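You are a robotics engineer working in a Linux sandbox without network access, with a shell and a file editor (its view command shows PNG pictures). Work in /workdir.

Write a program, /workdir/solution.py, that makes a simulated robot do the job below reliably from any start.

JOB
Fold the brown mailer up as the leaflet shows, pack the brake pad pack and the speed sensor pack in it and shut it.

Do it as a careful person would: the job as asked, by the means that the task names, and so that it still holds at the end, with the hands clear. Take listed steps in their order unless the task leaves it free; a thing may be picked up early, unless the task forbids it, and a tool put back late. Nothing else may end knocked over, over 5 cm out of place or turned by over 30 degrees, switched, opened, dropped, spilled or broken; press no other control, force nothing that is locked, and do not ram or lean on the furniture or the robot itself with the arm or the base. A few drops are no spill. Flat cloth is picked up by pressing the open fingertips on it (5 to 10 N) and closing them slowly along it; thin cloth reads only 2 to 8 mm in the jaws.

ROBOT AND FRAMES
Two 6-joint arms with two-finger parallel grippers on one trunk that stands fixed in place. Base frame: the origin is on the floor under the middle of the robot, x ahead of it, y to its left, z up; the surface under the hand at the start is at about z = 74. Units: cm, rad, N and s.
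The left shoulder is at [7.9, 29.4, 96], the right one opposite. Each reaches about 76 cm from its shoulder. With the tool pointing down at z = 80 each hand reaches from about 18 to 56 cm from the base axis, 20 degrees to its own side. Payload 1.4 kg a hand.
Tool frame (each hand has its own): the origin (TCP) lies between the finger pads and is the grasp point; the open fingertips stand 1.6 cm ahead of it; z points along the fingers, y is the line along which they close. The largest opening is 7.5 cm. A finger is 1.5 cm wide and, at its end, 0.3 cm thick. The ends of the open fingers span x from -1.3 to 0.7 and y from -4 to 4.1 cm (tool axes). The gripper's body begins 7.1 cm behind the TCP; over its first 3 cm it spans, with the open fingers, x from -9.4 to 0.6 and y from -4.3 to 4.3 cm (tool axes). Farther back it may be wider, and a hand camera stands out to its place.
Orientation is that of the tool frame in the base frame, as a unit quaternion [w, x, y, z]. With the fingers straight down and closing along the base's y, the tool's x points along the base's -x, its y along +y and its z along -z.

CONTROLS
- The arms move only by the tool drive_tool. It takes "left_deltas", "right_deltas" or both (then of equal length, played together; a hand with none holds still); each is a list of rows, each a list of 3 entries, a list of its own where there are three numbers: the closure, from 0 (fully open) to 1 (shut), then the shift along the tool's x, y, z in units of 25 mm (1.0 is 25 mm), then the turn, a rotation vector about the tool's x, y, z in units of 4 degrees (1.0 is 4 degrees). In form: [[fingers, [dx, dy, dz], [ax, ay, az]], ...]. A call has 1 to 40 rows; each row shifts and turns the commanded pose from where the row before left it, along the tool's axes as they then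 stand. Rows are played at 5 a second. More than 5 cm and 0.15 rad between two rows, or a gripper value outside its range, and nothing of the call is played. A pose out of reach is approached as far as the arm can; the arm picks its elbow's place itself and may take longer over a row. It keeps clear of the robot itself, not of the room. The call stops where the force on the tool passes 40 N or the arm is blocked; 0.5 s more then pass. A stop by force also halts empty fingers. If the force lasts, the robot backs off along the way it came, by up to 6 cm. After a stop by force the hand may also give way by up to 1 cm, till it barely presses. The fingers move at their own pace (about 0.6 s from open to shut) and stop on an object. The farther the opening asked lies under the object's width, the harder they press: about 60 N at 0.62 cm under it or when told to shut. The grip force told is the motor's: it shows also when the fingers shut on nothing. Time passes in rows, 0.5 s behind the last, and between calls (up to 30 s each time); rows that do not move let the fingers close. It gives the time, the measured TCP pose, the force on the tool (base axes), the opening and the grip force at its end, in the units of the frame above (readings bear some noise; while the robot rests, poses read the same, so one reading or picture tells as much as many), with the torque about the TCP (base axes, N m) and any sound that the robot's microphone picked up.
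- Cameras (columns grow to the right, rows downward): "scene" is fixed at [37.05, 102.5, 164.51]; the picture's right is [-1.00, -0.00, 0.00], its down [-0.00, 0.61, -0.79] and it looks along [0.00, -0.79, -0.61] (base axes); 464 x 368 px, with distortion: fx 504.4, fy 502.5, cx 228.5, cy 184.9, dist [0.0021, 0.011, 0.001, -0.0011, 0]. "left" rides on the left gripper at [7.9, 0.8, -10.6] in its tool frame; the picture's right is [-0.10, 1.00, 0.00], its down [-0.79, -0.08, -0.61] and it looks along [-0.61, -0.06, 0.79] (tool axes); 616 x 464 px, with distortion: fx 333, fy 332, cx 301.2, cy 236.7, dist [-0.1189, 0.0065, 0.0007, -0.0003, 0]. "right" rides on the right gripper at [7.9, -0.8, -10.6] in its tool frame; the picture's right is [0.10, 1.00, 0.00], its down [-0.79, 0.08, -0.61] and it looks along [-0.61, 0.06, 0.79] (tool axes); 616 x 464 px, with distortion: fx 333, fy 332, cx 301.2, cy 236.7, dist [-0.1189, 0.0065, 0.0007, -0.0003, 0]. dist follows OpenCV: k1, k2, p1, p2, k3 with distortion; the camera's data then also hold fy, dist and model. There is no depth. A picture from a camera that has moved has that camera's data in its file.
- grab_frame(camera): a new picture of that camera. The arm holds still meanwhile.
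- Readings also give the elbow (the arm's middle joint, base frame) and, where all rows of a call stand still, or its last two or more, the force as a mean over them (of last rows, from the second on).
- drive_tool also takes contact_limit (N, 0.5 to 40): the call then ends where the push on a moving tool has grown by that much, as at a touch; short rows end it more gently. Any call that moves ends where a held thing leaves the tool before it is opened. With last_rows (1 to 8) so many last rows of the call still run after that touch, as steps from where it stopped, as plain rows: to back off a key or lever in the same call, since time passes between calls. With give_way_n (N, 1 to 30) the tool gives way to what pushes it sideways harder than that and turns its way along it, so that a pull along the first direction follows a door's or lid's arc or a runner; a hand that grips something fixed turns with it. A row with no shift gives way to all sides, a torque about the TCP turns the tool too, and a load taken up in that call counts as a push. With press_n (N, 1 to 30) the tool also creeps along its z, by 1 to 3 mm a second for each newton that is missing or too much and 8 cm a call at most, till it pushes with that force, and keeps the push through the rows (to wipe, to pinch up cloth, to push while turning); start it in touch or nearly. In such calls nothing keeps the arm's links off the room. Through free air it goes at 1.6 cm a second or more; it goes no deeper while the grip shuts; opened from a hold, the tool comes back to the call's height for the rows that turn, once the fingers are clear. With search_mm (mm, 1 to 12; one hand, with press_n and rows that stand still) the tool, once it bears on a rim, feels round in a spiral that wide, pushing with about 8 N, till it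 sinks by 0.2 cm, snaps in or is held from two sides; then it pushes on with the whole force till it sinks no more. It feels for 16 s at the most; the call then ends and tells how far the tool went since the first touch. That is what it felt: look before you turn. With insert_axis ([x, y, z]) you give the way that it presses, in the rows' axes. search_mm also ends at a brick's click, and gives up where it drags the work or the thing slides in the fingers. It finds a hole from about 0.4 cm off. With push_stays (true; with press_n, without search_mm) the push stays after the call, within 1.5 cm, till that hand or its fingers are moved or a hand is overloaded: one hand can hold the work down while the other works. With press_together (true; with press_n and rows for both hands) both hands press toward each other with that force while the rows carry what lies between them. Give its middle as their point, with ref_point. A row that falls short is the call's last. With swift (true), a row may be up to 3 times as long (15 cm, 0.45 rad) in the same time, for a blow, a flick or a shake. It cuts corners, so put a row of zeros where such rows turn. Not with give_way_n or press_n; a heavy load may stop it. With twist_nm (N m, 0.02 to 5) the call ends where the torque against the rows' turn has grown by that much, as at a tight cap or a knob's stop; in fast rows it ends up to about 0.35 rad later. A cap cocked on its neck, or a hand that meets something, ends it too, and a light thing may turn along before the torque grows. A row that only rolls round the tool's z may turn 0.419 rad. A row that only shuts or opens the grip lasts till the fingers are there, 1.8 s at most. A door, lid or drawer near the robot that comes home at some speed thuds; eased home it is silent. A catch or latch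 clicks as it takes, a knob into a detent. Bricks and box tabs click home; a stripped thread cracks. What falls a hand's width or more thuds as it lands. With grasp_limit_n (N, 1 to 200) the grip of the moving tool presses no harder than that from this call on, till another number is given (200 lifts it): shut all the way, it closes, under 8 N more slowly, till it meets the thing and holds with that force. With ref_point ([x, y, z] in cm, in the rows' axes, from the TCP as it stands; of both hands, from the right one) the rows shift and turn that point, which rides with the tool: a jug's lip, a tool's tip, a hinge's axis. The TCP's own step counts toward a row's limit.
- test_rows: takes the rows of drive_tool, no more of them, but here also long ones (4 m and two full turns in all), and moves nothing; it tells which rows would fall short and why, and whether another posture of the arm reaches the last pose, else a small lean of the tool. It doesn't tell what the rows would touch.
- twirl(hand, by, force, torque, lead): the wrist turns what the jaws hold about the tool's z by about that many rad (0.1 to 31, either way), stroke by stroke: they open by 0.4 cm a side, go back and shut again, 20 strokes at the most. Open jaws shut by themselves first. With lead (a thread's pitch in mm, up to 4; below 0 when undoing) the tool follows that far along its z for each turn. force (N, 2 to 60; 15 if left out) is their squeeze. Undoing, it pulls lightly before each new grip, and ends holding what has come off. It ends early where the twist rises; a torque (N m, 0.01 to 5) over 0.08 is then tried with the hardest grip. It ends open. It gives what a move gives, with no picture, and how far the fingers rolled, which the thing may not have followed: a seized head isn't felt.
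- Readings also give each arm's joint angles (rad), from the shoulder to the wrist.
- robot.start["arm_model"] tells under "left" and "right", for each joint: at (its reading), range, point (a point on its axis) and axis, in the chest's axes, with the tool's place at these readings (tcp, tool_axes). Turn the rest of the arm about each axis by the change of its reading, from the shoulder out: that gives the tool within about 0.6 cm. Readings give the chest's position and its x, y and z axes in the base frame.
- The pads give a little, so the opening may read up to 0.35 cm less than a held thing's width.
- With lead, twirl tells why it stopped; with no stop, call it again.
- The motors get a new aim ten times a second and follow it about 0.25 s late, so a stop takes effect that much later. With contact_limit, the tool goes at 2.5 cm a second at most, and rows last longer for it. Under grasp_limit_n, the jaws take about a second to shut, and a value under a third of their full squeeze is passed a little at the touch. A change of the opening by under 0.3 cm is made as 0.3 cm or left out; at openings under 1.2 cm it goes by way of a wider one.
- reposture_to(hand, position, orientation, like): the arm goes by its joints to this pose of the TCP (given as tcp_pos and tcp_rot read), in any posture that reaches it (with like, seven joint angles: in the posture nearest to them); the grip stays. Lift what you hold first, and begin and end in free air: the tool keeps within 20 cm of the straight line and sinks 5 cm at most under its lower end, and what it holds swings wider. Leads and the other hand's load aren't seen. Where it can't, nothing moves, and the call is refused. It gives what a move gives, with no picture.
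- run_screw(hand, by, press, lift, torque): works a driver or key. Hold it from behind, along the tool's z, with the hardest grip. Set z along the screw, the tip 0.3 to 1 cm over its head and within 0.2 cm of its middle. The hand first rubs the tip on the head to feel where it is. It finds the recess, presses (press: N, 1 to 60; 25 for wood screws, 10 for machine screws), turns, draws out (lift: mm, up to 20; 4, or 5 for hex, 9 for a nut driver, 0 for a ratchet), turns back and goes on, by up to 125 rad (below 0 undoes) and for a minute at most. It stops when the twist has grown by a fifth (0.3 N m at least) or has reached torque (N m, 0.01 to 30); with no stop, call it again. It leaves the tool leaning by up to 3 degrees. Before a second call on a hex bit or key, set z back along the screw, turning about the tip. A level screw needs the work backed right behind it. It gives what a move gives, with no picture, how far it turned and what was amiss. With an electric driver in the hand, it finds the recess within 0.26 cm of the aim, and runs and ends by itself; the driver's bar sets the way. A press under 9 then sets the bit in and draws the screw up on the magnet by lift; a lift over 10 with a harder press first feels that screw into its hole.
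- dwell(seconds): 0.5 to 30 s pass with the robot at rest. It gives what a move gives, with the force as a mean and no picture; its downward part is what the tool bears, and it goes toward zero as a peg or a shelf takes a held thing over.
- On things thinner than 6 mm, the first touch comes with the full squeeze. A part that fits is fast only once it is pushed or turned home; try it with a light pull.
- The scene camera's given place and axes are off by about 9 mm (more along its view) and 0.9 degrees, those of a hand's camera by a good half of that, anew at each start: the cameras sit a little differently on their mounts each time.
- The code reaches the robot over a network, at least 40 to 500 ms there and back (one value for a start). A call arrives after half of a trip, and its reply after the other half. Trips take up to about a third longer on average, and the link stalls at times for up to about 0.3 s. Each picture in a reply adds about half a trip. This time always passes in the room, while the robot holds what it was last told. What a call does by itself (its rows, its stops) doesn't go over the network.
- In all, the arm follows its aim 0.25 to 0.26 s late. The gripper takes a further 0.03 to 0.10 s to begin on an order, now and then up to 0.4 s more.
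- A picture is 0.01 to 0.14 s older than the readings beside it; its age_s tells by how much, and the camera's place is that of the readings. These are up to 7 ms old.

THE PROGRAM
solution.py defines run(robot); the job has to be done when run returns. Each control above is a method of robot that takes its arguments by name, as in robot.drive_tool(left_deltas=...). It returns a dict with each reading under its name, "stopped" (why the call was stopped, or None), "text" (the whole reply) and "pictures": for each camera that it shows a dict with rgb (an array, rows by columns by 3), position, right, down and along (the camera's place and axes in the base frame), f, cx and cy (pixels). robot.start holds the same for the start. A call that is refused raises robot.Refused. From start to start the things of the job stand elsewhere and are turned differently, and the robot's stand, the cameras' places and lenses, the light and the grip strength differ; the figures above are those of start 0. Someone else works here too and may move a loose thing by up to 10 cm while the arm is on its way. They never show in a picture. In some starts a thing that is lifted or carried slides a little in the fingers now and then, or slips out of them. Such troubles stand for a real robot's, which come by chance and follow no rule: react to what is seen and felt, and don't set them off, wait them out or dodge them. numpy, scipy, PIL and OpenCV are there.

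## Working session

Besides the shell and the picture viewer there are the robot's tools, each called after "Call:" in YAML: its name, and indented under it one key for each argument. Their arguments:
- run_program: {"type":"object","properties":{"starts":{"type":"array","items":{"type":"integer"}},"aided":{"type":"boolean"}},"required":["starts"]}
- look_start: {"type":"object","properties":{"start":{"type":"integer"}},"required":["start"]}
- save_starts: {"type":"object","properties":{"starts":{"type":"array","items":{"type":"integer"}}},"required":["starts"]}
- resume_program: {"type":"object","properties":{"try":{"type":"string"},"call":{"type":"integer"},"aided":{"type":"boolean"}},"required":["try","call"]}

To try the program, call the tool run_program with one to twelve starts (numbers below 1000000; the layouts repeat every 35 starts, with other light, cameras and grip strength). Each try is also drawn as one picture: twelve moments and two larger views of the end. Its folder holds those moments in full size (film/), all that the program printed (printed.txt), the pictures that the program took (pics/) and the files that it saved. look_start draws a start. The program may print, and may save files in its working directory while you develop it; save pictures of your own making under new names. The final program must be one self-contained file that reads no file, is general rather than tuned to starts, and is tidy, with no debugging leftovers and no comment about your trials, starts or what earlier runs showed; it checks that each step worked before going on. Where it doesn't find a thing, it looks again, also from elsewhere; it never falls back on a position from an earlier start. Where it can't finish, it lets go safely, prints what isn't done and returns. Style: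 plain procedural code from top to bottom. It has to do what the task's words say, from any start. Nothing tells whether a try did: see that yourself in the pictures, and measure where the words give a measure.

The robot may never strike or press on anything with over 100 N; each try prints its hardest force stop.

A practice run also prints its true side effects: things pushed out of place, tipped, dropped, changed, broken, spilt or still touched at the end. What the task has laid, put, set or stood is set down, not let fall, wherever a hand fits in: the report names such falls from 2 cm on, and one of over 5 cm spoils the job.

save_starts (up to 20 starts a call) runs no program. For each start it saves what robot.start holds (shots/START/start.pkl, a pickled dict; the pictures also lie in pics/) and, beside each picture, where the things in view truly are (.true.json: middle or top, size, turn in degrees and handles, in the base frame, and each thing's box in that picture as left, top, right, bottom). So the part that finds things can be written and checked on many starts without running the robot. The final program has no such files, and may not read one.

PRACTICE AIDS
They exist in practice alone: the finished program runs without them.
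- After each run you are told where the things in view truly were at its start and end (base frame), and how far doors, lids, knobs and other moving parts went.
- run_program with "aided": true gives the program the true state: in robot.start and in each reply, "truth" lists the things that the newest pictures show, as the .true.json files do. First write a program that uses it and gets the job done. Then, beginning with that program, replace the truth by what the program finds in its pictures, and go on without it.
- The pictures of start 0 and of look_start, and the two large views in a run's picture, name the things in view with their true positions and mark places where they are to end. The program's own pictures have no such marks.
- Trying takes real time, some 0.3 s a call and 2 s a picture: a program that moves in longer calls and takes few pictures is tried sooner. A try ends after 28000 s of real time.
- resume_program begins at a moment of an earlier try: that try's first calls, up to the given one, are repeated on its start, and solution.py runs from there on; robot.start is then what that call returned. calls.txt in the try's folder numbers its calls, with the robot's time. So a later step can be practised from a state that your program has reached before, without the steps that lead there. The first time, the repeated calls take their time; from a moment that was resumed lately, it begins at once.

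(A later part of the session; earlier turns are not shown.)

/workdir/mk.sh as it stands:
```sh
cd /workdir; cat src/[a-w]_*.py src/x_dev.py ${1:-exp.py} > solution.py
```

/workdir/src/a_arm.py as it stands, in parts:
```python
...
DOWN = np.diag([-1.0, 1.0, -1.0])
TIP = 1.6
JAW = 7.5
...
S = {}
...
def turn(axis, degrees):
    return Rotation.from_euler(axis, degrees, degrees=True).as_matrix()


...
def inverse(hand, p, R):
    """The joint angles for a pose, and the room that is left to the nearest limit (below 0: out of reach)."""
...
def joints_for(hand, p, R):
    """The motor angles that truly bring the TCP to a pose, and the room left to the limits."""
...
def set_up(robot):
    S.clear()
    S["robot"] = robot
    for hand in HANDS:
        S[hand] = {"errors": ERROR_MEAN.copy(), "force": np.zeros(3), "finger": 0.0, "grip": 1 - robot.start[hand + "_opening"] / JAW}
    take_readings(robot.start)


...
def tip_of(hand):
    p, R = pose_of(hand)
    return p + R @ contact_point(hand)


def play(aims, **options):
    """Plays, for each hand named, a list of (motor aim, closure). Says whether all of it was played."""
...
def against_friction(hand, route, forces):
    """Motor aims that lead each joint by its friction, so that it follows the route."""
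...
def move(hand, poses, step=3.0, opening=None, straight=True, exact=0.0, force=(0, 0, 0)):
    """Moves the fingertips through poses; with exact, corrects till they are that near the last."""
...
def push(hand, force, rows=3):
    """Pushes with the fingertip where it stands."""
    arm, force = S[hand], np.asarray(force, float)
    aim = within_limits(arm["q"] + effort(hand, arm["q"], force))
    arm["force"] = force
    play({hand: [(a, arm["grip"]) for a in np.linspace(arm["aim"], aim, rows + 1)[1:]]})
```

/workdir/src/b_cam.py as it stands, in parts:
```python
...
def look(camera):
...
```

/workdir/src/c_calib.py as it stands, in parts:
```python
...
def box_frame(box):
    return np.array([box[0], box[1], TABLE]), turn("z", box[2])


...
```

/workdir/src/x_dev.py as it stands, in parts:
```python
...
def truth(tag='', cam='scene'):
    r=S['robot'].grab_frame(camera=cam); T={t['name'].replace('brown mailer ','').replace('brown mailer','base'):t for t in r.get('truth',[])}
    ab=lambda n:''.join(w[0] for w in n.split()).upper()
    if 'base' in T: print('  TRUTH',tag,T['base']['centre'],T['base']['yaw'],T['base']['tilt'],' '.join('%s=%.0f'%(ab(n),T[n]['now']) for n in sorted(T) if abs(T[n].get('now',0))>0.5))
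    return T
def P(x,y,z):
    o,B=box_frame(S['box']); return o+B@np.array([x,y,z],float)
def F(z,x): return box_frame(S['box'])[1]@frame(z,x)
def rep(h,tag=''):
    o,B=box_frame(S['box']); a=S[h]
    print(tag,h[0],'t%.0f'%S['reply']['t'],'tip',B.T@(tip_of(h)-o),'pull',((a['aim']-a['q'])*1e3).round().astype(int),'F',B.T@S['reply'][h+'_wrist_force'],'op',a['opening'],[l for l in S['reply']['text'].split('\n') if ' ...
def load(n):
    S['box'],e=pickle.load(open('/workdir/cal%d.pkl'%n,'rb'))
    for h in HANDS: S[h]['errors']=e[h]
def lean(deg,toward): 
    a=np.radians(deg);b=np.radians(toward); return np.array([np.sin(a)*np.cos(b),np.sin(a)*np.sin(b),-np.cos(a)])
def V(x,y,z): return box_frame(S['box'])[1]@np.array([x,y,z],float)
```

Call:
run_program:
  starts: [0]
  aided: true

```text
start 0: the program ran to its end; ended at 56 s after 68 calls; force stops 0; side effects: mailer is still touched; picture: runs/012_start0/film.png
truly, at the start (base frame, cm): brown mailer middle [40.3, 8.5, 74.1], turned 168.0 degrees; brake pad pack middle [36.1, 30.3, 74.8], turned 172.0 degrees; brown mailer inside top [40.3, 8.1, 74.3], turned 168.0 degrees; speed sensor pack middle [41.0, -34.0, 74.8], turned -33.0 degrees; brown mailer lid middle [36.9, -8.1, 74.1], turned to -0.0 degrees (shut 90.0, open 0.0); brown mailer right lid wing middle [26.8, -6.1, 74.1], turned to 0.0 degrees (shut 90.0, open 0.0); brown mailer tuck flap middle [35.3, -16.0, 74.1], turned to -0.0 degrees (shut 90.0, open 0.0); brown mailer back wall middle [38.6, 0.1, 74.1], turned to -0.0 degrees (shut 90.0, open 0.0); brown mailer right front ear middle [30.8, 19.0, 74.1], turned to -0.0 degrees (shut 90.0, open 0.0); brown mailer right back ear middle [27.4, 2.5, 74.1], turned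 to 0.0 degrees (shut 90.0, open 0.0); brown mailer front wall middle [42.1, 16.8, 74.1], turned to 0.0 degrees (shut 90.0, open 0.0); brown mailer left lid wing middle [47.0, -10.3, 74.1], turned to 0.0 degrees (shut 90.0, open 0.0); brown mailer right outer wall middle [28.3, 10.9, 74.1], turned to -0.0 degrees (shut 90.0, open 0.0); brown mailer right wall top middle [25.2, 11.6, 74.1], turned to -0.0 degrees (shut 90.0, open 0.0); brown mailer right inner wall middle [22.1, 12.2, 74.1], turned to 0.0 degrees (shut 90.0, open 0.0); brown mailer left back ear middle [49.9, -2.1, 74.1], turned to 0.0 degrees (shut 90.0, open 0.0)
truly, at the end (base frame, cm): brown mailer middle [40.3, 7.9, 74.1], turned 173.0 degrees; brake pad pack middle [36.1, 30.3, 74.8], turned 172.0 degrees; brown mailer inside top [40.2, 7.5, 74.3], turned 173.0 degrees; speed sensor pack middle [41.0, -34.0, 74.8], turned -33.0 degrees; brown mailer back wall middle [39.2, -0.6, 74.1], turned to 0.0 degrees (shut 90.0, open 0.0); brown mailer front wall middle [41.4, 16.4, 74.2], turned to -0.0 degrees (shut 90.0, open 0.0); brown mailer right front ear middle [30.0, 17.8, 74.2], turned to -0.0 degrees (shut 90.0, open 0.0); brown mailer left back ear middle [50.6, -1.9, 74.2], turned to 0.1 degrees (shut 90.0, open 0.0); brown mailer left outer wall middle [52.4, 6.4, 74.2], turned to 0.3 degrees (shut 90.0, open 0.0); brown mailer right outer wall middle [28.1, 9.5, 74.2], turned to 0.1 degrees (shut 90.0, open 0.0); brown mailer lid middle [38.1, -8.9, 74.2], turned to 0.0 degrees (shut 90.0, open 0.0); brown mailer right wall top middle [24.9, 9.9, 74.2], turned to -0.0 degrees (shut 90.0, open 0.0); brown mailer left wall top middle [55.6, 5.9, 74.2], turned to -0.0 degrees (shut 90.0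, open 0.0); brown mailer right back ear middle [27.8, 1.1, 74.2], turned to 0.0 degrees (shut 90.0, open 0.0); brown mailer left front ear middle [52.8, 14.8, 74.2], turned to 0.0 degrees (shut 90.0, open 0.0); brown mailer left lid wing middle [48.3, -10.3, 74.2], turned to 0.0 degrees (shut 90.0, open 0.0)
truly, parts that move: brown mailer lid turns from 90 (shut) to 0 (open) degrees: -0 at the start, -0 to -0 on the way, 0 at the end; brown mailer right lid wing turns from 90 (shut) to 0 (open) degrees: 0 at the start, 0 to 0 on the way, -0 at the end; brown mailer tuck flap turns from 90 (shut) to 0 (open) degrees: -0 at the start, -0 to -0 on the way, -0 at the end; brown mailer back wall turns from 90 (shut) to 0 (open) degrees: -0 at the start, -0 to 3.1 on the way, 0 at the end; brown mailer right front ear turns from 90 (shut) to 0 (open) degrees: -0 at the start, -0 to -0 on the way, -0 at the end; brown mailer right back ear turns from 90 (shut) to 0 (open) degrees: 0 at the start, 0 to 0 on the way, 0 at the end; brown mailer front wall turns from 90 (shut) to 0 (open) degrees: 0 at the start, 0 to 10.9 on the way, -0 at the end; brown mailer left lid wing turns from 90 (shut) to 0 (open) degrees: 0 at the start, 0 to 0 on the way, 0 at the end
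 r t9 tip [-2.64  3.84  0.52] pull [  4  66  23 -41   4 -23] F [-0.46  1.85 11.9 ] op 0.0 
15 4
 l t20 tip [  5.93 -11.54  -0.07] pull [ -9   6   3 -10 -67  13] F [ 0.26 -2.9   2.  ] op 7.5 
25 l t23 tip [ 5.95 -9.48  2.4 ] pull [ -6 -36 -15  18 -18  14] F [ 0.23 -1.18 -6.2 ] op 7.5 
  TRUTH  [40.4, 8.5, 74.1] 168.0 0 FW=1
  TRUTH released [40.4, 8.5, 74.1] 168.0 0 FW=1
15 8
 l t34 tip [  6.06 -10.99   0.01] pull [ -22    7    1  -15 -105   28] F [-2.01 -4.36  1.5 ] op 7.5 
25 l t36 tip [ 6.86 -9.83  1.88] pull [ -35  -47  -31    4 -101   45] F [ 0.56 -7.63 -7.6 ] op 7.5 
  TRUTH  [40.2, 7.9, 74.4] 173.0 3 BW=3 FW=11
35 l t38 tip [ 5.93 -9.72  2.42] pull [ -7 -33 -20 -20   2  21] F [-0.52 -2.04 -4.  ] op 7.5 
  TRUTH  [40.2, 7.9, 74.1] 173.0 0 
45 l t40 tip [ 6.37 -9.44  2.75] pull [-16 -42 -23  22 -39   0] F [-1.67 -2.97 -8.5 ] op 7.47 
  TRUTH  [40.2, 7.9, 74.1] 173.0 0 
  TRUTH back [40.3, 7.9, 74.1] 173.0 0 
60 l t45 tip [ 6.48 -9.69  3.27] pull [-30 -49 -22  14 -33   0] F [-1.76 -5.13 -8.8 ] op 7.47 
  TRUTH  [40.3, 7.9, 74.1] 173.0 0 
STOP  [' the arm can: row 4 (row 4: the arm would meet the other arm; short by 0.3 cm and 0.0 rad)']
75 l t47 tip [ 6.74 -9.53  3.35] pull [0 0 0 0 0 0] F [ 0.28 -5.14 -7.9 ] op 7.47 
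  TRUTH  [40.3, 7.9, 74.1] 173.0 0 
STOP  ['the arm can: row 1 (row 1: the arm would meet the other arm; short by 2.3 cm and 0.07 rad)']
90 l t48 tip [ 6.76 -9.53  3.4 ] pull [0 0 0 0 0 0] F [ 1.15 -4.87 -8.3 ] op 7.47 
  TRUTH  [40.3, 7.9, 74.1] 173.0 0 
  TRUTH back [40.3, 7.9, 74.1] 173.0 0 
STOP  ['he arm can: row 1 (row 1: the arm would meet the other arm; short by 1.4 cm and 0.017 rad)']
STOP  ['he arm can: row 1 (row 1: the arm would meet the other arm; short by 1.7 cm and 0.035 rad)']
105 l t52 tip [ 5.73 -9.27  2.94] pull [0 0 0 0 0 0] F [-5.11 -5.16 -7.4 ] op 7.47 
  TRUTH  [40.3, 7.9, 74.1] 173.0 0 
STOP  ['he arm can: row 1 (row 1: the arm would meet the other arm; short by 1.9 cm and 0.052 rad)']
120 l t53 tip [ 5.64 -9.26  3.08] pull [0 0 0 0 0 0] F [-4.72 -5.6  -6.5 ] op 7.47 
  TRUTH  [40.3, 7.9, 74.1] 173.0 0 
  TRUTH back [40.3, 7.9, 74.1] 173.0 0 
STOP  ['he arm can: row 1 (row 1: the arm would meet the other arm; short by 1.7 cm and 0.017 rad)']
```

```bash
cd /workdir && cat > exp.py <<'EOF'
def rows(hand,items,**o):
    # items: (tip pos of leading finger, R, opening, force)
    route=[];aims=[]
    sg=np.sign(S[hand]['finger'])
    for p,R,w,f in items:
        route.append(joints_for(hand,p-R@np.array([0,sg*(w/2+.15),TIP]),R)[0])
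    aims=against_friction(hand,route,[np.array(i[3],float) for i in items])
    return play({hand:[(a,1-i[2]/JAW) for a,i in zip(aims,items)]},**o)
def run(robot):
    set_up(robot); load(0)
    h='left'
    for N,lim in ((14,200),(14,8),(20,12)):
        R=F(lean(2.3,90),[1,0,0]); S[h]['finger']=3.9*np.sign(R[:,1]@V(0,1,0))
        move(h,[(P(4,-4.05,3),R)],opening=7.5,straight=False,exact=.15)
        move(h,[(P(4,-4.05,.9),R)],exact=.1)
        L=P(4,-4.05,.3)
        rows(h,[(L,R,7.5,[0,0,-N*k]) for k in (.3,.6,1)],grasp_limit_n=lim); rep(h,'down'); look(h)
        rows(h,[(L,R,w,[0,0,-N]) for w in (7.2,6.9,6.9)]); rep(h,'close');print(S['reply']['left_finger_force']); truth(); look(h)
        for a,w in ((-3,6.6),(-8,6.3),(-14,6.),(-20,5.7),(-26,5.4)):
            R=F(lean(a,90),[1,0,0])
            rows(h,[(L,R,w,[0,0,-N])]*2); rep(h,a);print(S['reply']['left_finger_force']); T=truth(); look(h)
        rows(h,[(L,R,7.5,[0,0,-N])]*2)
        move(h,[(P(4,-4,6),R)]); T=truth('released')
        if T['front wall']['now']>3: break
EOF
sh mk.sh
```

```text
(no output)
```

Call:
run_program:
  starts: [0]
  aided: true

```text
start 0: the program ran to its end; ended at 66 s after 97 calls; force stops 0; side effects: none; picture: runs/013_start0/film.png
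truly, at the start (base frame, cm): brown mailer middle [40.3, 8.5, 74.1], turned 168.0 degrees; brake pad pack middle [36.1, 30.3, 74.8], turned 172.0 degrees; brown mailer inside top [40.3, 8.1, 74.3], turned 168.0 degrees; speed sensor pack middle [41.0, -34.0, 74.8], turned -33.0 degrees; brown mailer lid middle [36.9, -8.1, 74.1], turned to -0.0 degrees (shut 90.0, open 0.0); brown mailer right lid wing middle [26.8, -6.1, 74.1], turned to 0.0 degrees (shut 90.0, open 0.0); brown mailer tuck flap middle [35.3, -16.0, 74.1], turned to -0.0 degrees (shut 90.0, open 0.0); brown mailer back wall middle [38.6, 0.1, 74.1], turned to -0.0 degrees (shut 90.0, open 0.0); brown mailer right front ear middle [30.8, 19.0, 74.1], turned to -0.0 degrees (shut 90.0, open 0.0); brown mailer right back ear middle [27.4, 2.5, 74.1], turned to 0.0 degrees (shut 90.0, open 0.0); brown mailer front wall middle [42.1, 16.8, 74.1], turned to 0.0 degrees (shut 90.0, open 0.0); brown mailer left lid wing middle [47.0, -10.3, 74.1], turned to 0.0 degrees (shut 90.0, open 0.0); brown mailer right outer wall middle [28.3, 10.9, 74.1], turned to -0.0 degrees (shut 90.0, open 0.0); brown mailer right wall top middle [25.2, 11.6, 74.1], turned to -0.0 degrees (shut 90.0, open 0.0); brown mailer right inner wall middle [22.1, 12.2, 74.1], turned to 0.0 degrees (shut 90.0, open 0.0); brown mailer left back ear middle [49.9, -2.1, 74.1], turned to 0.0 degrees (shut 90.0, open 0.0)
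truly, at the end (base frame, cm): brown mailer middle [40.4, 8.7, 74.2], turned 168.0 degrees; brake pad pack middle [36.1, 30.3, 74.8], turned 172.0 degrees; brown mailer inside top [40.4, 8.3, 74.3], turned 168.0 degrees; speed sensor pack middle [41.0, -34.0, 74.8], turned -33.0 degrees; brown mailer front wall middle [42.2, 17.0, 74.2], turned to 0.2 degrees (shut 90.0, open 0.0); brown mailer right front ear middle [30.9, 19.2, 74.2], turned to 0.0 degrees (shut 90.0, open 0.0); brown mailer right outer wall middle [28.4, 11.1, 74.2], turned to 0.2 degrees (shut 90.0, open 0.0); brown mailer right wall top middle [25.3, 11.8, 74.2], turned to 0.0 degrees (shut 90.0, open 0.0); brown mailer back wall middle [38.7, 0.3, 74.2], turned to -0.0 degrees (shut 90.0, open 0.0); brown mailer left front ear middle [53.4, 14.6, 74.2], turned to 0.1 degrees (shut 90.0, open 0.0); brown mailer right inner wall middle [22.2, 12.4, 74.2], turned to -0.0 degrees (shut 90.0, open 0.0); brown mailer right back ear middle [27.5, 2.7, 74.2], turned to 0.1 degrees (shut 90.0, open 0.0); brown mailer left outer wall middle [52.4, 6.2, 74.2], turned to 0.1 degrees (shut 90.0, open 0.0); brown mailer lid middle [37.0, -7.9, 74.2], turned to 0.0 degrees (shut 90.0, open 0.0); brown mailer right lid wing middle [26.9, -5.9, 74.2], turned to 0.0 degrees (shut 90.0, open 0.0); brown mailer left wall top middle [55.6, 5.6, 74.2], turned to -0.0 degrees (shut 90.0, open 0.0)
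truly, parts that move: brown mailer lid turns from 90 (shut) to 0 (open) degrees: -0 at the start, -0 to 0.2 on the way, 0 at the end; brown mailer right lid wing turns from 90 (shut) to 0 (open) degrees: 0 at the start, 0 to 0 on the way, 0 at the end; brown mailer tuck flap turns from 90 (shut) to 0 (open) degrees: -0 at the start, -0 to -0 on the way, -0 at the end; brown mailer back wall turns from 90 (shut) to 0 (open) degrees: -0 at the start, -0 to -0 on the way, -0 at the end; brown mailer right front ear turns from 90 (shut) to 0 (open) degrees: -0 at the start, -0 to -0 on the way, 0 at the end; brown mailer right back ear turns from 90 (shut) to 0 (open) degrees: 0 at the start, 0 to 0.1 on the way, 0.1 at the end; brown mailer front wall turns from 90 (shut) to 0 (open) degrees: 0 at the start, 0 to 8.2 on the way, 0.2 at the end; brown mailer left lid wing turns from 90 (shut) to 0 (open) degrees: 0 at the start, 0 to 0 on the way, 0 at the end
 4.27 -4.21 -0.07] pull [ -9  76   5 -38  33  30] F [ 6.33 -3.26 15.1 ] op 6.26 
0.0
  TRUTH  [40.4, 8.4, 74.1] 168.0 0 
-14 l t17 tip [ 4.24 -4.14 -0.19] pull [ -8  69  12 -55   7  39] F [ 4.1  -2.26 14.8 ] op 5.92 
0.1
  TRUTH  [40.4, 8.5, 74.1] 168.0 0 
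-20 l t18 tip [ 4.26 -4.01 -0.35] pull [ -6  72   1 -59 -18  43] F [ 7.06 -3.83 13.8 ] op 5.58 
0.0
  TRUTH  [40.4, 8.5, 74.1] 168.0 0 
-26 l t20 tip [ 4.21 -3.91 -0.49] pull [ -9  67   7 -83 -33  47] F [ 7.01 -5.16 13.  ] op 5.24 
0.1
  TRUTH  [40.4, 8.6, 74.1] 168.0 0 
  TRUTH released [40.4, 8.5, 74.2] 168.0 0 
down l t33 tip [ 4.05 -4.01 -0.02] pull [  5  72  34 -69  66 -26] F [ 3.36  0.55 17.6 ] op 7.5 
close l t35 tip [ 3.89 -4.19  0.01] pull [-11  27  32 -17  52  25] F [-5.27 -1.73  8.2 ] op 7.07 
6.0
  TRUTH  [40.4, 8.5, 74.1] 168.0 0 
-3 l t37 tip [ 3.83 -4.29 -0.  ] pull [ -6  30   0 -14  44  18] F [ 1.17 -0.79  5.5 ] op 6.63 
0.0
  TRUTH  [40.4, 8.5, 74.1] 168.0 0 
-8 l t38 tip [ 3.77 -4.14 -0.04] pull [ -6  73  16 -34  25  27] F [ 6.54 -4.34 14.5 ] op 6.32 
0.1
  TRUTH  [40.4, 8.5, 74.1] 168.0 0 
-14 l t40 tip [ 3.89 -4.06 -0.19] pull [ -6  75   5 -36   2  36] F [ 6.37 -2.94 13.4 ] op 5.98 
0.1
  TRUTH  [40.4, 8.6, 74.1] 168.0 0 
-20 l t41 tip [ 3.81 -3.89 -0.28] pull [ -8  69  14 -59 -16  41] F [ 5.27 -3.56 13.2 ] op 5.64 
0.0
  TRUTH  [40.4, 8.6, 74.1] 168.0 0 
-26 l t42 tip [ 3.79 -3.79 -0.43] pull [ -7  71   7 -69 -38  51] F [ 6.23 -4.81 13.4 ] op 5.3 
0.0
  TRUTH  [40.5, 8.7, 74.1] 168.0 0 
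  TRUTH released [40.4, 8.6, 74.2] 168.0 0 
down l t54 tip [ 4.62 -4.35 -0.05] pull [   5   99   45 -101   86  -25] F [ 2.22  1.14 22.7 ] op 7.5 
close l t56 tip [ 4.66 -4.3  -0.06] pull [-11  52  10 -95  83  23] F [ 3.13 -3.57 14.1 ] op 7.13 
10.1
  TRUTH  [40.4, 8.7, 74.1] 168.0 0 
-3 l t57 tip [ 4.51 -4.21 -0.07] pull [ -7  60   5 -47  83  26] F [ 4.77 -2.54 12.5 ] op 7.1 
8.3
  TRUTH  [40.4, 8.7, 74.1] 168.0 0 FW=8
-8 l t59 tip [ 4.53 -4.2  -0.18] pull [ -6  93  24 -77  48  28] F [ 3.78 -1.1  20.4 ] op 6.32 
0.0
  TRUTH  [40.4, 8.6, 74.1] 168.0 0 
-14 l t60 tip [ 4.48 -4.   -0.26] pull [ -5  93  21 -86  16  38] F [ 4.24 -2.95 19.7 ] op 5.98 
0.0
  TRUTH  [40.4, 8.7, 74.1] 168.0 0 
-20 l t62 tip [ 4.48 -3.84 -0.37] pull [ -6  96  13 -97  -9  53] F [ 5.29 -3.15 20.3 ] op 5.61 
0.1
  TRUTH  [40.5, 8.7, 74.1] 168.0 0 
-26 l t63 tip [ 4.58 -3.59 -0.64] pull [   0   92    9 -120  -45   55] F [ 5.65 -2.88 19.9 ] op 5.24 
0.0
  TRUTH  [40.5, 8.7, 74.1] 168.0 0 
  TRUTH released [40.4, 8.7, 74.2] 168.0 0
```

```bash
cd /workdir && head -c 900 runs/013_start0/printed.txt; cat > exp.py <<'EOF'
def run(robot):
    set_up(robot); load(0)
    R=turn('z',45)@turn('y',-25)@DOWN
    move('right',[(P(5,4,4),R)],opening=0,straight=False,exact=.15)
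    move('right',[(P(5,4,1),R)],exact=.15)
    move('right',[(P(5,4,-1.7),R)]); rep('right')
    h='left'
    R=F(lean(50,90),[0,0,1])
    if inverse(h,P(20,-5,0),R)[1]<0: R=F(lean(50,90),[0,0,-1])
    print(inverse(h,P(20,-5,0),R))
    move(h,[(P(20,-8,5),R)],opening=0,straight=False,exact=.15)
    move(h,[(P(20,-7,-2.5),R),(P(20,-3,-2.5),R)],exact=.15); rep(h); look(h); truth()
    for z in (0,1,2,3,4):
        move(h,[(P(20-max(0,z-1)*.5,-3,z-2),R)],step=.5); rep(h,z); truth()
    move(h,[(P(20,-3,-2.5),R)],step=.5); truth('back')
    for x,z in ((18,2),(17,4),(14,5),(12,6),(9,6)):
        move(h,[(P(x,-3,z-1),R)],step=.5); rep(h,(x,z)); truth(); look(h)
        move(h,[(P(19,-3,-2),R)],step=.5); rep(h); truth('back')
    robot.dwell(seconds=20); truth('later')
EOF
sh mk.sh
```

```text
down l t11 tip [ 4.39 -4.27  0.02] pull [ -5  72  41 -83  73 -30] F [-4.58  1.05 17.8 ] op 7.5 
close l t12 tip [ 4.39 -4.23  0.04] pull [-14  27  27 -73  55  16] F [-3.97 -1.58 10.  ] op 6.97 
6.6
  TRUTH  [40.4, 8.5, 74.1] 168.0 0 
-3 l t14 tip [ 4.26 -4.31 -0.03] pull [ -7  28  -2 -25  50  23] F [ 4.76 -1.42  7.2 ] op 6.57 
0.0
  TRUTH  [40.3, 8.4, 74.1] 168.0 0 
-8 l t16 tip [ 4.27 -4.21 -0.07] pull [ -9  76   5 -38  33  30] F [ 6.33 -3.26 15.1 ] op 6.26 
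0.0
  TRUTH  [40.4, 8.4, 74.1] 168.0 0 
-14 l t17 tip [ 4.24 -4.14 -0.19] pull [ -8  69  12 -55   7  39] F [ 4.1  -2.26 14.8 ] op 5.92 
0.1
  TRUTH  [40.4, 8.5, 74.1] 168.0 0 
-20 l t18 tip [ 4.26 -4.01 -0.35] pull [ -6  72   1 -59 -18  43] F [ 7.06 -3.83 13.8 ] op 5.58 
0.0
  TRUTH  [40.4, 8.5, 74.1] 168.0 0 
-26 l t20 tip [ 4.21 -3.91 -0.49] pull [ -9  67   7 -83 -33  47] F [ 7.01 -5.16 13.  ] op 5.24 
0.1
  TRUTH  [40.4, 8.6, 74.
```

Call:
run_program:
  starts: [0]
  aided: true

```text
start 0: the program ran to its end; ended at 79 s after 56 calls; force stops 13, the hardest at 49 N; side effects: none; picture: runs/014_start0/film.png
truly, at the start (base frame, cm): brown mailer middle [40.3, 8.5, 74.1], turned 168.0 degrees; brake pad pack middle [36.1, 30.3, 74.8], turned 172.0 degrees; brown mailer inside top [40.3, 8.1, 74.3], turned 168.0 degrees; speed sensor pack middle [41.0, -34.0, 74.8], turned -33.0 degrees; brown mailer lid middle [36.9, -8.1, 74.1], turned to -0.0 degrees (shut 90.0, open 0.0); brown mailer right lid wing middle [26.8, -6.1, 74.1], turned to 0.0 degrees (shut 90.0, open 0.0); brown mailer tuck flap middle [35.3, -16.0, 74.1], turned to -0.0 degrees (shut 90.0, open 0.0); brown mailer back wall middle [38.6, 0.1, 74.1], turned to -0.0 degrees (shut 90.0, open 0.0); brown mailer right front ear middle [30.8, 19.0, 74.1], turned to -0.0 degrees (shut 90.0, open 0.0); brown mailer right back ear middle [27.4, 2.5, 74.1], turned to 0.0 degrees (shut 90.0, open 0.0); brown mailer front wall middle [42.1, 16.8, 74.1], turned to 0.0 degrees (shut 90.0, open 0.0); brown mailer left lid wing middle [47.0, -10.3, 74.1], turned to 0.0 degrees (shut 90.0, open 0.0); brown mailer right outer wall middle [28.3, 10.9, 74.1], turned to -0.0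 degrees (shut 90.0, open 0.0); brown mailer right wall top middle [25.2, 11.6, 74.1], turned to -0.0 degrees (shut 90.0, open 0.0); brown mailer right inner wall middle [22.1, 12.2, 74.1], turned to 0.0 degrees (shut 90.0, open 0.0); brown mailer left back ear middle [49.9, -2.1, 74.1], turned to 0.0 degrees (shut 90.0, open 0.0)
truly, at the end (base frame, cm): brown mailer middle [40.4, 8.6, 74.1], turned 168.0 degrees; brake pad pack middle [36.1, 30.3, 74.8], turned 172.0 degrees; brown mailer inside top [40.4, 8.2, 74.3], turned 168.0 degrees; speed sensor pack middle [41.0, -34.0, 74.8], turned -33.0 degrees; brown mailer right outer wall middle [28.5, 11.1, 74.2], turned to 0.1 degrees (shut 90.0, open 0.0); brown mailer right front ear middle [30.9, 19.2, 74.2], turned to 0.0 degrees (shut 90.0, open 0.0); brown mailer back wall middle [38.7, 0.2, 74.2], turned to 0.0 degrees (shut 90.0, open 0.0); brown mailer right wall top middle [25.3, 11.8, 74.2], turned to -0.0 degrees (shut 90.0, open 0.0); brown mailer right back ear middle [27.5, 2.7, 74.2], turned to 0.0 degrees (shut 90.0, open 0.0); brown mailer right inner wall middle [22.2, 12.4, 74.2], turned to -0.0 degrees (shut 90.0, open 0.0); brown mailer front wall middle [42.2, 16.9, 74.2], turned to 0.0 degrees (shut 90.0, open 0.0); brown mailer right lid wing middle [26.8, -6.0, 74.2], turned to -0.0 degrees (shut 90.0, open 0.0); brown mailer lid middle [37.0, -8.0, 74.2], turned to -0.0 degrees (shut 90.0, open 0.0); brown mailer left back ear middle [50.0, -2.0, 74.2], turned to 0.0 degrees (shut 90.0, open 0.0); brown mailer left outer wall middle [52.4, 6.1, 74.2], turned to 0.0 degrees (shut 90.0, open 0.0); brown mailer left lid wing middle [47.1, -10.2, 74.2], turned to -0.0 degrees (shut 90.0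, open 0.0)
truly, parts that move: brown mailer lid turns from 90 (shut) to 0 (open) degrees: -0 at the start, -0 to -0 on the way, -0 at the end; brown mailer right lid wing turns from 90 (shut) to 0 (open) degrees: 0 at the start, 0 to 0 on the way, -0 at the end; brown mailer tuck flap turns from 90 (shut) to 0 (open) degrees: -0 at the start, -0 to -0 on the way, -0 at the end; brown mailer back wall turns from 90 (shut) to 0 (open) degrees: -0 at the start, -0 to -0 on the way, 0 at the end; brown mailer right front ear turns from 90 (shut) to 0 (open) degrees: -0 at the start, -0 to -0 on the way, 0 at the end; brown mailer right back ear turns from 90 (shut) to 0 (open) degrees: 0 at the start, 0 to 0 on the way, 0 at the end; brown mailer front wall turns from 90 (shut) to 0 (open) degrees: 0 at the start, 0 to 0 on the way, 0 at the end; brown mailer left lid wing turns from 90 (shut) to 0 (open) degrees: 0 at the start, 0 to 0 on the way, -0 at the end
] 168.0 0 
STOP  on the tool passed its limit at 40 N (the readings are from after the stop); the commanded pose is now the measured one []
4 l t28 tip [18.13 -4.65  2.54] pull [0 0 0 0 0 0] F [-1.56  0.72  0.5 ] op 0.0 
  TRUTH  [40.4, 8.6, 74.1] 168.0 0 
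STOP  on the tool passed its limit at 48 N (the readings are from after the stop); the commanded pose is now the measured one []
  TRUTH back [40.4, 8.6, 74.1] 168.0 0 
STOP  on the tool passed its limit at 47 N (the readings are from after the stop); the commanded pose is now the measured one []
(18, 2) l t32 tip [17.78 -4.55  2.92] pull [0 0 0 0 0 0] F [-0.58 -1.23  2.3 ] op 0.0 
  TRUTH  [40.4, 8.6, 74.1] 168.0 0 
STOP  on the tool passed its limit at 49 N (the readings are from after the stop); the commanded pose is now the measured one []
 l t34 tip [17.84 -4.61  3.  ] pull [0 0 0 0 0 0] F [-0.22 -0.96  3.5 ] op 0.0 
  TRUTH back [40.4, 8.6, 74.1] 168.0 0 
(17, 4) l t36 tip [16.64 -2.82  2.8 ] pull [  2 -36 -15  -3  -8  12] F [ 0.88 -3.5  -4.3 ] op 0.0 
  TRUTH  [40.4, 8.6, 74.1] 168.0 0 
STOP  on the tool passed its limit at 43 N (the readings are from after the stop); the commanded pose is now the measured one []
 l t38 tip [15.93 -3.15  3.4 ] pull [0 0 0 0 0 0] F [-0.98 -2.33  5.2 ] op 0.0 
  TRUTH back [40.4, 8.6, 74.1] 168.0 0 
(14, 5) l t40 tip [14.   -3.21  3.49] pull [ -7 -39 -16  31   3  27] F [ 0.87 -1.36 -5.4 ] op 0.0 
  TRUTH  [40.4, 8.6, 74.1] 168.0 0 
STOP  on the tool passed its limit at 44 N (the readings are from after the stop); the commanded pose is now the measured one []
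 l t43 tip [14.94 -3.25  3.6 ] pull [0 0 0 0 0 0] F [-1.02 -0.5   5.5 ] op 0.0 
  TRUTH back [40.4, 8.6, 74.1] 168.0 0 
(12, 6) l t46 tip [12.25 -2.86  4.42] pull [  2 -37 -21  34   0  19] F [ 0.58 -1.42 -5.9 ] op 0.0 
  TRUTH  [40.4, 8.6, 74.1] 168.0 0 
STOP  on the tool passed its limit at 43 N (the readings are from after the stop); the commanded pose is now the measured one []
 l t50 tip [13.76 -3.03  4.1 ] pull [0 0 0 0 0 0] F [-0.28 -1.17  5.5 ] op 0.0 
  TRUTH back [40.4, 8.6, 74.1] 168.0 0 
(9, 6) l t52 tip [ 9.27 -2.58  4.27] pull [  9  -4 -25  43  -2   3] F [4.04 0.17 1.4 ] op 0.0 
  TRUTH  [40.4, 8.6, 74.1] 168.0 0 
STOP  on the tool passed its limit at 44 N (the readings are from after the stop); the commanded pose is now the measured one []
 l t58 tip [11.86 -2.97  4.67] pull [0 0 0 0 0 0] F [ 1.33 -0.56  5.8 ] op 0.0 
  TRUTH back [40.4, 8.6, 74.1] 168.0 0 
  TRUTH later [40.4, 8.6, 74.1] 168.0 0
```

View /workdir/runs/014_start0/film.png

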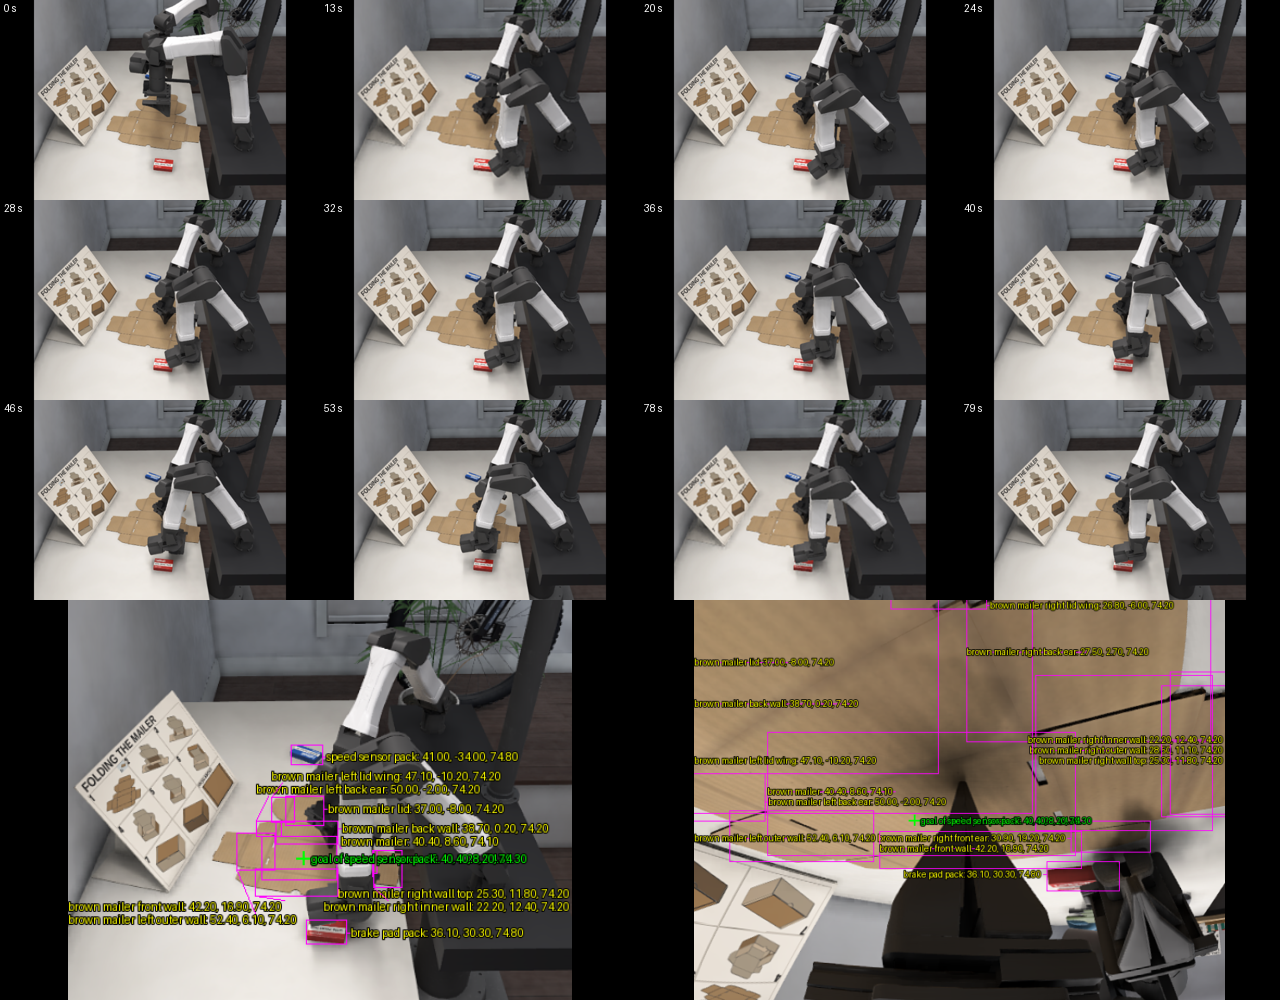

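```bash
cd /workdir && cat > exp.py <<'EOF'
def run(robot):
    set_up(robot); load(10)
    R=F(lean(15,180),[0,-1,0])
    move('right',[(P(-2,0,4),R)],opening=0,straight=False,exact=.15)
    move('right',[(P(-2,0,1),R)],exact=.15)
    move('right',[(P(-2,0,-1.9),R)]); rep('right')
    h='left'
    for tilt,N in ((10,8),(15,12)):
        R=F(lean(tilt,0),[0,-1,0]); S[h]['finger']=-3.75*np.sign(R[:,1]@V(1,0,0))
        move(h,[(P(-22.3,0,3),R)],opening=7.5,straight=False,exact=.15)
        move(h,[(P(-21.9,0,.6),R)],exact=.15)
        move(h,[(P(-21.9,0,-.1),R)]); print(tilt,N); rep(h); push(h,V(N,0,-2));rep(h); look(h)
        p0=box_frame(S['box'])[1].T@(tip_of(h)-P(0,0,0))
        for z in (.5,1,1.5,2,3,4):
            move(h,[(P(-21.3+z*z/18,0,z),R)],step=.3,force=V(N,0,1)); rep(h,z); T=truth(); look(h)
        if T['left outer wall']['now']>10: break
        move(h,[(P(-23,0,4),R)]); T=truth('released')
    for x,z in ((-14,4),(-12,4),(-10,4),(-8,4)):
        move(h,[(P(x,0,z),R)],step=.5); rep(h,(x,z)); truth(); look(h)
        move(h,[(P(x-5,0,1),R)],step=.5); rep(h); truth('back')
    robot.dwell(seconds=20); truth('later')
EOF
sh mk.sh
```

```text
(no output)
```

Call:
run_program:
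  starts: [10]
  aided: true

```text
start 10: the program ran to its end; ended at 89 s after 90 calls; force stops 0; side effects: mailer is still touched; mailer left roll is still touched; mailer left inner is still touched; picture: runs/015_start10/film.png
truly, at the start (base frame, cm): brown mailer middle [35.9, -4.0, 74.1], turned -82.0 degrees; brake pad pack middle [31.2, 25.1, 74.8], turned 37.0 degrees; brown mailer inside top [36.3, -4.0, 74.3], turned -82.0 degrees; speed sensor pack middle [54.0, -39.9, 74.8], turned -1.0 degrees; brown mailer left front ear middle [25.9, 6.1, 74.1], turned to -0.0 degrees (shut 90.0, open 0.0); brown mailer left wall top middle [33.6, 11.3, 74.1], turned to 0.0 degrees (shut 90.0, open 0.0); brown mailer left outer wall middle [34.1, 8.1, 74.1], turned to -0.0 degrees (shut 90.0, open 0.0); brown mailer left inner wall middle [33.1, 14.4, 74.1], turned to 0.0 degrees (shut 90.0, open 0.0); brown mailer front wall middle [27.4, -5.3, 74.1], turned to 0.0 degrees (shut 90.0, open 0.0); brown mailer left back ear middle [42.5, 8.6, 74.1], turned to 0.0 degrees (shut 90.0, open 0.0); brown mailer back wall middle [44.4, -2.8, 74.1], turned to -0.0 degrees (shut 90.0, open 0.0); brown mailer right front ear middle [29.2, -16.6, 74.1], turned to -0.0 degrees (shut 90.0, open 0.0); brown mailer left lid wing middle [51.2, 8.7, 74.1], turned to 0.0 degrees (shut 90.0, open 0.0); brown mailer right outer wall middle [37.7, -16.1, 74.1], turned to -0.0 degrees (shut 90.0, open 0.0); brown mailer lid middle [52.6, -1.5, 74.1], turned to -0.0 degrees (shut 90.0, open 0.0); brown mailer right back ear middle [45.9, -14.2, 74.1], turned to 0.0 degrees (shut 90.0, open 0.0)
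truly, at the end (base frame, cm): brown mailer middle [36.0, -4.4, 74.1], turned -82.0 degrees; brake pad pack middle [31.2, 25.1, 74.8], turned 37.0 degrees; brown mailer inside top [36.4, -4.3, 74.3], turned -82.0 degrees; speed sensor pack middle [54.0, -39.9, 74.8], turned -1.0 degrees; brown mailer left outer wall middle [34.2, 7.7, 74.8], turned to 12.5 degrees (shut 90.0, open 0.0); brown mailer left wall top middle [33.8, 10.6, 75.7], turned to 62.9 degrees (shut 90.0, open 0.0); brown mailer left inner wall middle [33.7, 11.1, 78.9], turned to 6.3 degrees (shut 90.0, open 0.0); brown mailer back wall middle [44.5, -3.1, 74.2], turned to 0.0 degrees (shut 90.0, open 0.0); brown mailer left front ear middle [26.0, 5.8, 74.2], turned to 0.0 degrees (shut 90.0, open 0.0); brown mailer left back ear middle [42.6, 8.2, 74.2], turned to 0.0 degrees (shut 90.0, open 0.0); brown mailer front wall middle [27.6, -5.6, 74.2], turned to 0.1 degrees (shut 90.0, open 0.0); brown mailer right outer wall middle [37.8, -16.5, 74.2], turned to 0.0 degrees (shut 90.0, open 0.0); brown mailer right back ear middle [46.0, -14.5, 74.2], turned to 0.0 degrees (shut 90.0, open 0.0); brown mailer lid middle [52.8, -1.9, 74.2], turned to -0.0 degrees (shut 90.0, open 0.0); brown mailer right front ear middle [29.3, -16.9, 74.2], turned to 0.0 degrees (shut 90.0, open 0.0); brown mailer left lid wing middle [51.3, 8.4, 74.2], turned to 0.0 degrees (shut 90.0, open 0.0)
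truly, parts that move: brown mailer left front ear turns from 90 (shut) to 0 (open) degrees: -0 at the start, -0 to -0 on the way, 0 at the end; brown mailer left wall top turns from 90 (shut) to 0 (open) degrees: 0 at the start, 0 to 76.4 on the way, 62.9 at the end; brown mailer left outer wall turns from 90 (shut) to 0 (open) degrees: -0 at the start, -0 to 36.3 on the way, 12.5 at the end; brown mailer left inner wall turns from 90 (shut) to 0 (open) degrees: 0 at the start, -0.7 to 14.9 on the way, 6.3 at the end; brown mailer front wall turns from 90 (shut) to 0 (open) degrees: 0 at the start, 0 to 0.1 on the way, 0.1 at the end; brown mailer left back ear turns from 90 (shut) to 0 (open) degrees: 0 at the start, 0 to 0 on the way, 0 at the end; brown mailer back wall turns from 90 (shut) to 0 (open) degrees: -0 at the start, -0 to -0 on the way, 0 at the end; brown mailer right front ear turns from 90 (shut) to 0 (open) degrees: -0 at the start, -0 to -0 on the way, 0 at the end
[-20.42   0.18   0.73] pull [ -48  -47  -46 -105 -130   66] F [-12.93   0.02  -4.8 ] op 7.51 
  TRUTH  [36.0, -4.3, 74.1] -82.0 0 LIW=1 LWT=9
1 l t39 tip [-20.31   0.15   1.23] pull [ -46  -44  -34 -100 -129   25] F [-10.4    0.77  -3.6 ] op 7.51 
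  TRUTH  [36.0, -4.3, 74.1] -82.0 0 LIW=4 LWT=11
1.5 l t41 tip [-19.89   0.1    2.2 ] pull [ -38  -34  -43 -115 -127   27] F [-10.28   0.85  -2.3 ] op 7.51 
  TRUTH  [36.0, -4.4, 74.1] -82.0 0 LIW=9 LWT=17
2 l t42 tip [-18.77  -0.07   2.5 ] pull [-20 -13 -17 -87 -82  27] F [-6.33 -2.64 -0.1 ] op 7.51 
  TRUTH  [36.0, -4.4, 74.1] -82.0 0 LIW=14 LWT=25
3 l t45 tip [-15.76   0.75   4.57] pull [ -4 -32 -31 -29  -1   3] F [-2.5  -3.38 -4.7 ] op 7.51 
  TRUTH  [36.0, -4.4, 74.1] -82.0 0 LIW=15 LOW=16 LWT=35
4 l t49 tip [-14.8    0.98   5.63] pull [  1 -21  -4  -2   8   0] F [ 0.38  1.97 -2.8 ] op 7.51 
  TRUTH  [36.0, -4.4, 74.1] -82.0 0 LIW=11 LOW=23 LWT=46
(-14, 4) l t51 tip [-14.25   0.62   4.19] pull [-16  28 -16  24   9  24] F [-6.7  -5.92  1.5 ] op 7.51 
  TRUTH  [36.0, -4.4, 74.1] -82.0 0 LIW=12 LOW=13 LWT=74
 l t54 tip [-18.99  -0.08   1.  ] pull [  9  17  13 -26 -20 -14] F [1.84 0.85 3.7 ] op 7.51 
  TRUTH back [36.0, -4.4, 74.1] -82.0 0 LIW=6 LOW=15
(-12, 4) l t58 tip [-14.27  -0.03   3.87] pull [-23  25 -26 -24 -31  37] F [-9.91 -5.76  3.5 ] op 7.51 
  TRUTH  [36.0, -4.3, 74.1] -82.0 0 LIW=7 LOW=29 LWT=53
 l t60 tip [-16.94   0.04   0.91] pull [ 10 -29  20 -27 -25 -17] F [ 4.44  5.63 -3.1 ] op 7.51 
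  TRUTH back [36.0, -4.3, 74.1] -82.0 0 LIW=6 LOW=18 LWT=41
STOP  ['he arm can: row 16 (row 16: the arm would meet the other arm; short by 0.4 cm and 0.0 rad)']
(-10, 4) l t64 tip [-13.7    0.09   3.7 ] pull [0 0 0 0 0 0] F [-12.51  -6.3    4.  ] op 7.51 
  TRUTH  [36.0, -4.3, 74.1] -82.0 0 LIW=6 LOW=36 LWT=48
STOP  ['the arm can: row 1 (row 1: the arm would meet the other arm; short by 0.9 cm and 0.07 rad)']
 l t65 tip [-13.54  -0.09   3.62] pull [0 0 0 0 0 0] F [-11.49  -3.42   3.9 ] op 7.51 
  TRUTH back [36.0, -4.3, 74.1] -82.0 0 LIW=6 LOW=36 LWT=48
STOP  ['he arm can: row 1 (row 1: the arm would meet the other arm; short by 1.9 cm and 0.052 rad)']
(-8, 4) l t66 tip [-13.73   0.11   3.7 ] pull [0 0 0 0 0 0] F [-12.03  -4.35   3.7 ] op 7.51 
  TRUTH  [36.0, -4.3, 74.1] -82.0 0 LIW=6 LOW=36 LWT=48
 l t68 tip [-14.26  -0.54   0.  ] pull [ 17 -20  44 -85 -80 -30] F [-4.46  2.05  8.8 ] op 7.51 
  TRUTH back [36.0, -4.4, 74.1] -82.0 0 LIW=6 LOW=12 LWT=64
  TRUTH later [36.0, -4.4, 74.1] -82.0 0 LIW=6 LOW=12 LWT=63
```

```bash
cd /workdir && head -n 26 runs/015_start10/printed.txt; ls runs/015_start10/pics | grep png | head -60 | tr '\n' ' '
```

```text
 r t11 tip [-2.52  0.7   0.25] pull [ -1  70  21 -46 -13  24] F [ 1.29 -1.6  13.  ] op 0.0 
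10 8
 l t18 tip [-21.88   0.3    0.08] pull [ -8  26  14 -27 -14 -18] F [-0.95  1.14  6.5 ] op 7.48 
 l t19 tip [-21.44   0.33   0.12] pull [ -23   -2  -16 -106 -116   30] F [-7.26  0.12  2.8 ] op 7.51 
0.5 l t20 tip [-21.02   0.46   0.61] pull [ -34  -42  -37  -68 -103   54] F [-9.83  1.19 -6.3 ] op 7.51 
  TRUTH  [35.9, -4.0, 74.1] -82.0 0 LOW=2 LWT=1
1 l t22 tip [-20.92   0.42   1.35] pull [ -33  -32  -22  -68 -103   26] F [-6.66  4.28 -4.2 ] op 7.51 
  TRUTH  [35.9, -4.0, 74.1] -82.0 0 LIW=4 LOW=2 LWT=4
1.5 l t23 tip [-20.91   0.44   1.42] pull [ -34  -30  -44  -56 -102   12] F [-7.41 -0.97 -5.5 ] op 7.51 
  TRUTH  [35.9, -4.0, 74.1] -82.0 0 LIW=4 LOW=2 LWT=4
2 l t24 tip [-20.76   0.37   2.14] pull [ -32  -38  -41  -66 -102   35] F [-8.43 -0.32 -5.9 ] op 7.51 
  TRUTH  [35.9, -4.0, 74.1] -82.0 0 LIW=7 LOW=3 LWT=7
3 l t26 tip [-20.3    0.38   3.25] pull [-31 -34 -42 -63 -99  40] F [-9.5  -0.06 -5.1 ] op 7.51 
  TRUTH  [35.9, -4.0, 74.1] -82.0 0 LIW=13 LOW=3 LWT=13
4 l t27 tip [-19.57   0.3    4.41] pull [-28 -35 -33 -73 -87   8] F [-5.25 -0.67 -4.  ] op 7.51 
  TRUTH  [35.9, -4.0, 74.1] -82.0 0 LIW=15 LOW=4 LWT=22
  TRUTH released [35.9, -4.0, 74.1] -82.0 0 LIW=-1 LWT=6
15 12
 l t35 tip [-22.01   0.03   0.11] pull [  0  29  15 -34 -16   7] F [-0.01  0.61 10.2 ] op 7.48 
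 l t36 tip [-20.66   0.02   0.2 ] pull [ -30   -8  -24 -126 -144   41] F [-8.31 -0.94  0.9 ] op 7.51 
0.5 l t38 tip [-20.42   0.18   0.73] pull [ -48  -47  -46 -105 -130   66] F [-12.93   0.02  -4.8 ] op 7.51 
  TRUTH  [36.0, -4.3, 74.1] -82.0 0 LIW=1 LWT=9
1 l t39 tip [-20.31   0.15   1.23] pull [ -46  -44  -34 -100 -129   25] F [-10.4    0.77  -3.6 ] op 7.51 
  TRUTH  [36.0, -4.3, 74.1] -82.0 0 LIW=4 LWT=11
1.5 l t41 tip [-19.89   0.1    2.2 ] pull [ -38  -34  -43 -115 -127   27] F [-10.28   0.85  -2.3 ] op 7.51 
  TRUTH  [36.0, -4.4, 74.1] -82.0 0 LIW=9 LWT=17
000_left.png 000_right.png 000_scene.png 022_left.png 024_scene.png 025_left.png 027_scene.png 028_left.png 030_scene.png 031_left.png 033_scene.png 034_left.png 036_scene.png 037_left.png 039_scene.png 040_left.png 042_scene.png 054_left.png 056_scene.png 057_left.png 059_scene.png 060_left.png 062_scene.png 063_left.png 065_scene.png 066_left.png 068_scene.png 069_left.png 071_scene.png 072_left.png 074_scene.png 075_left.png 077_scene.png 079_scene.png 080_left.png 082_scene.png 084_scene.png 085_left.png 087_scene.png 089_scene.png 090_left.png 092_scene.png 095_scene.png 
```

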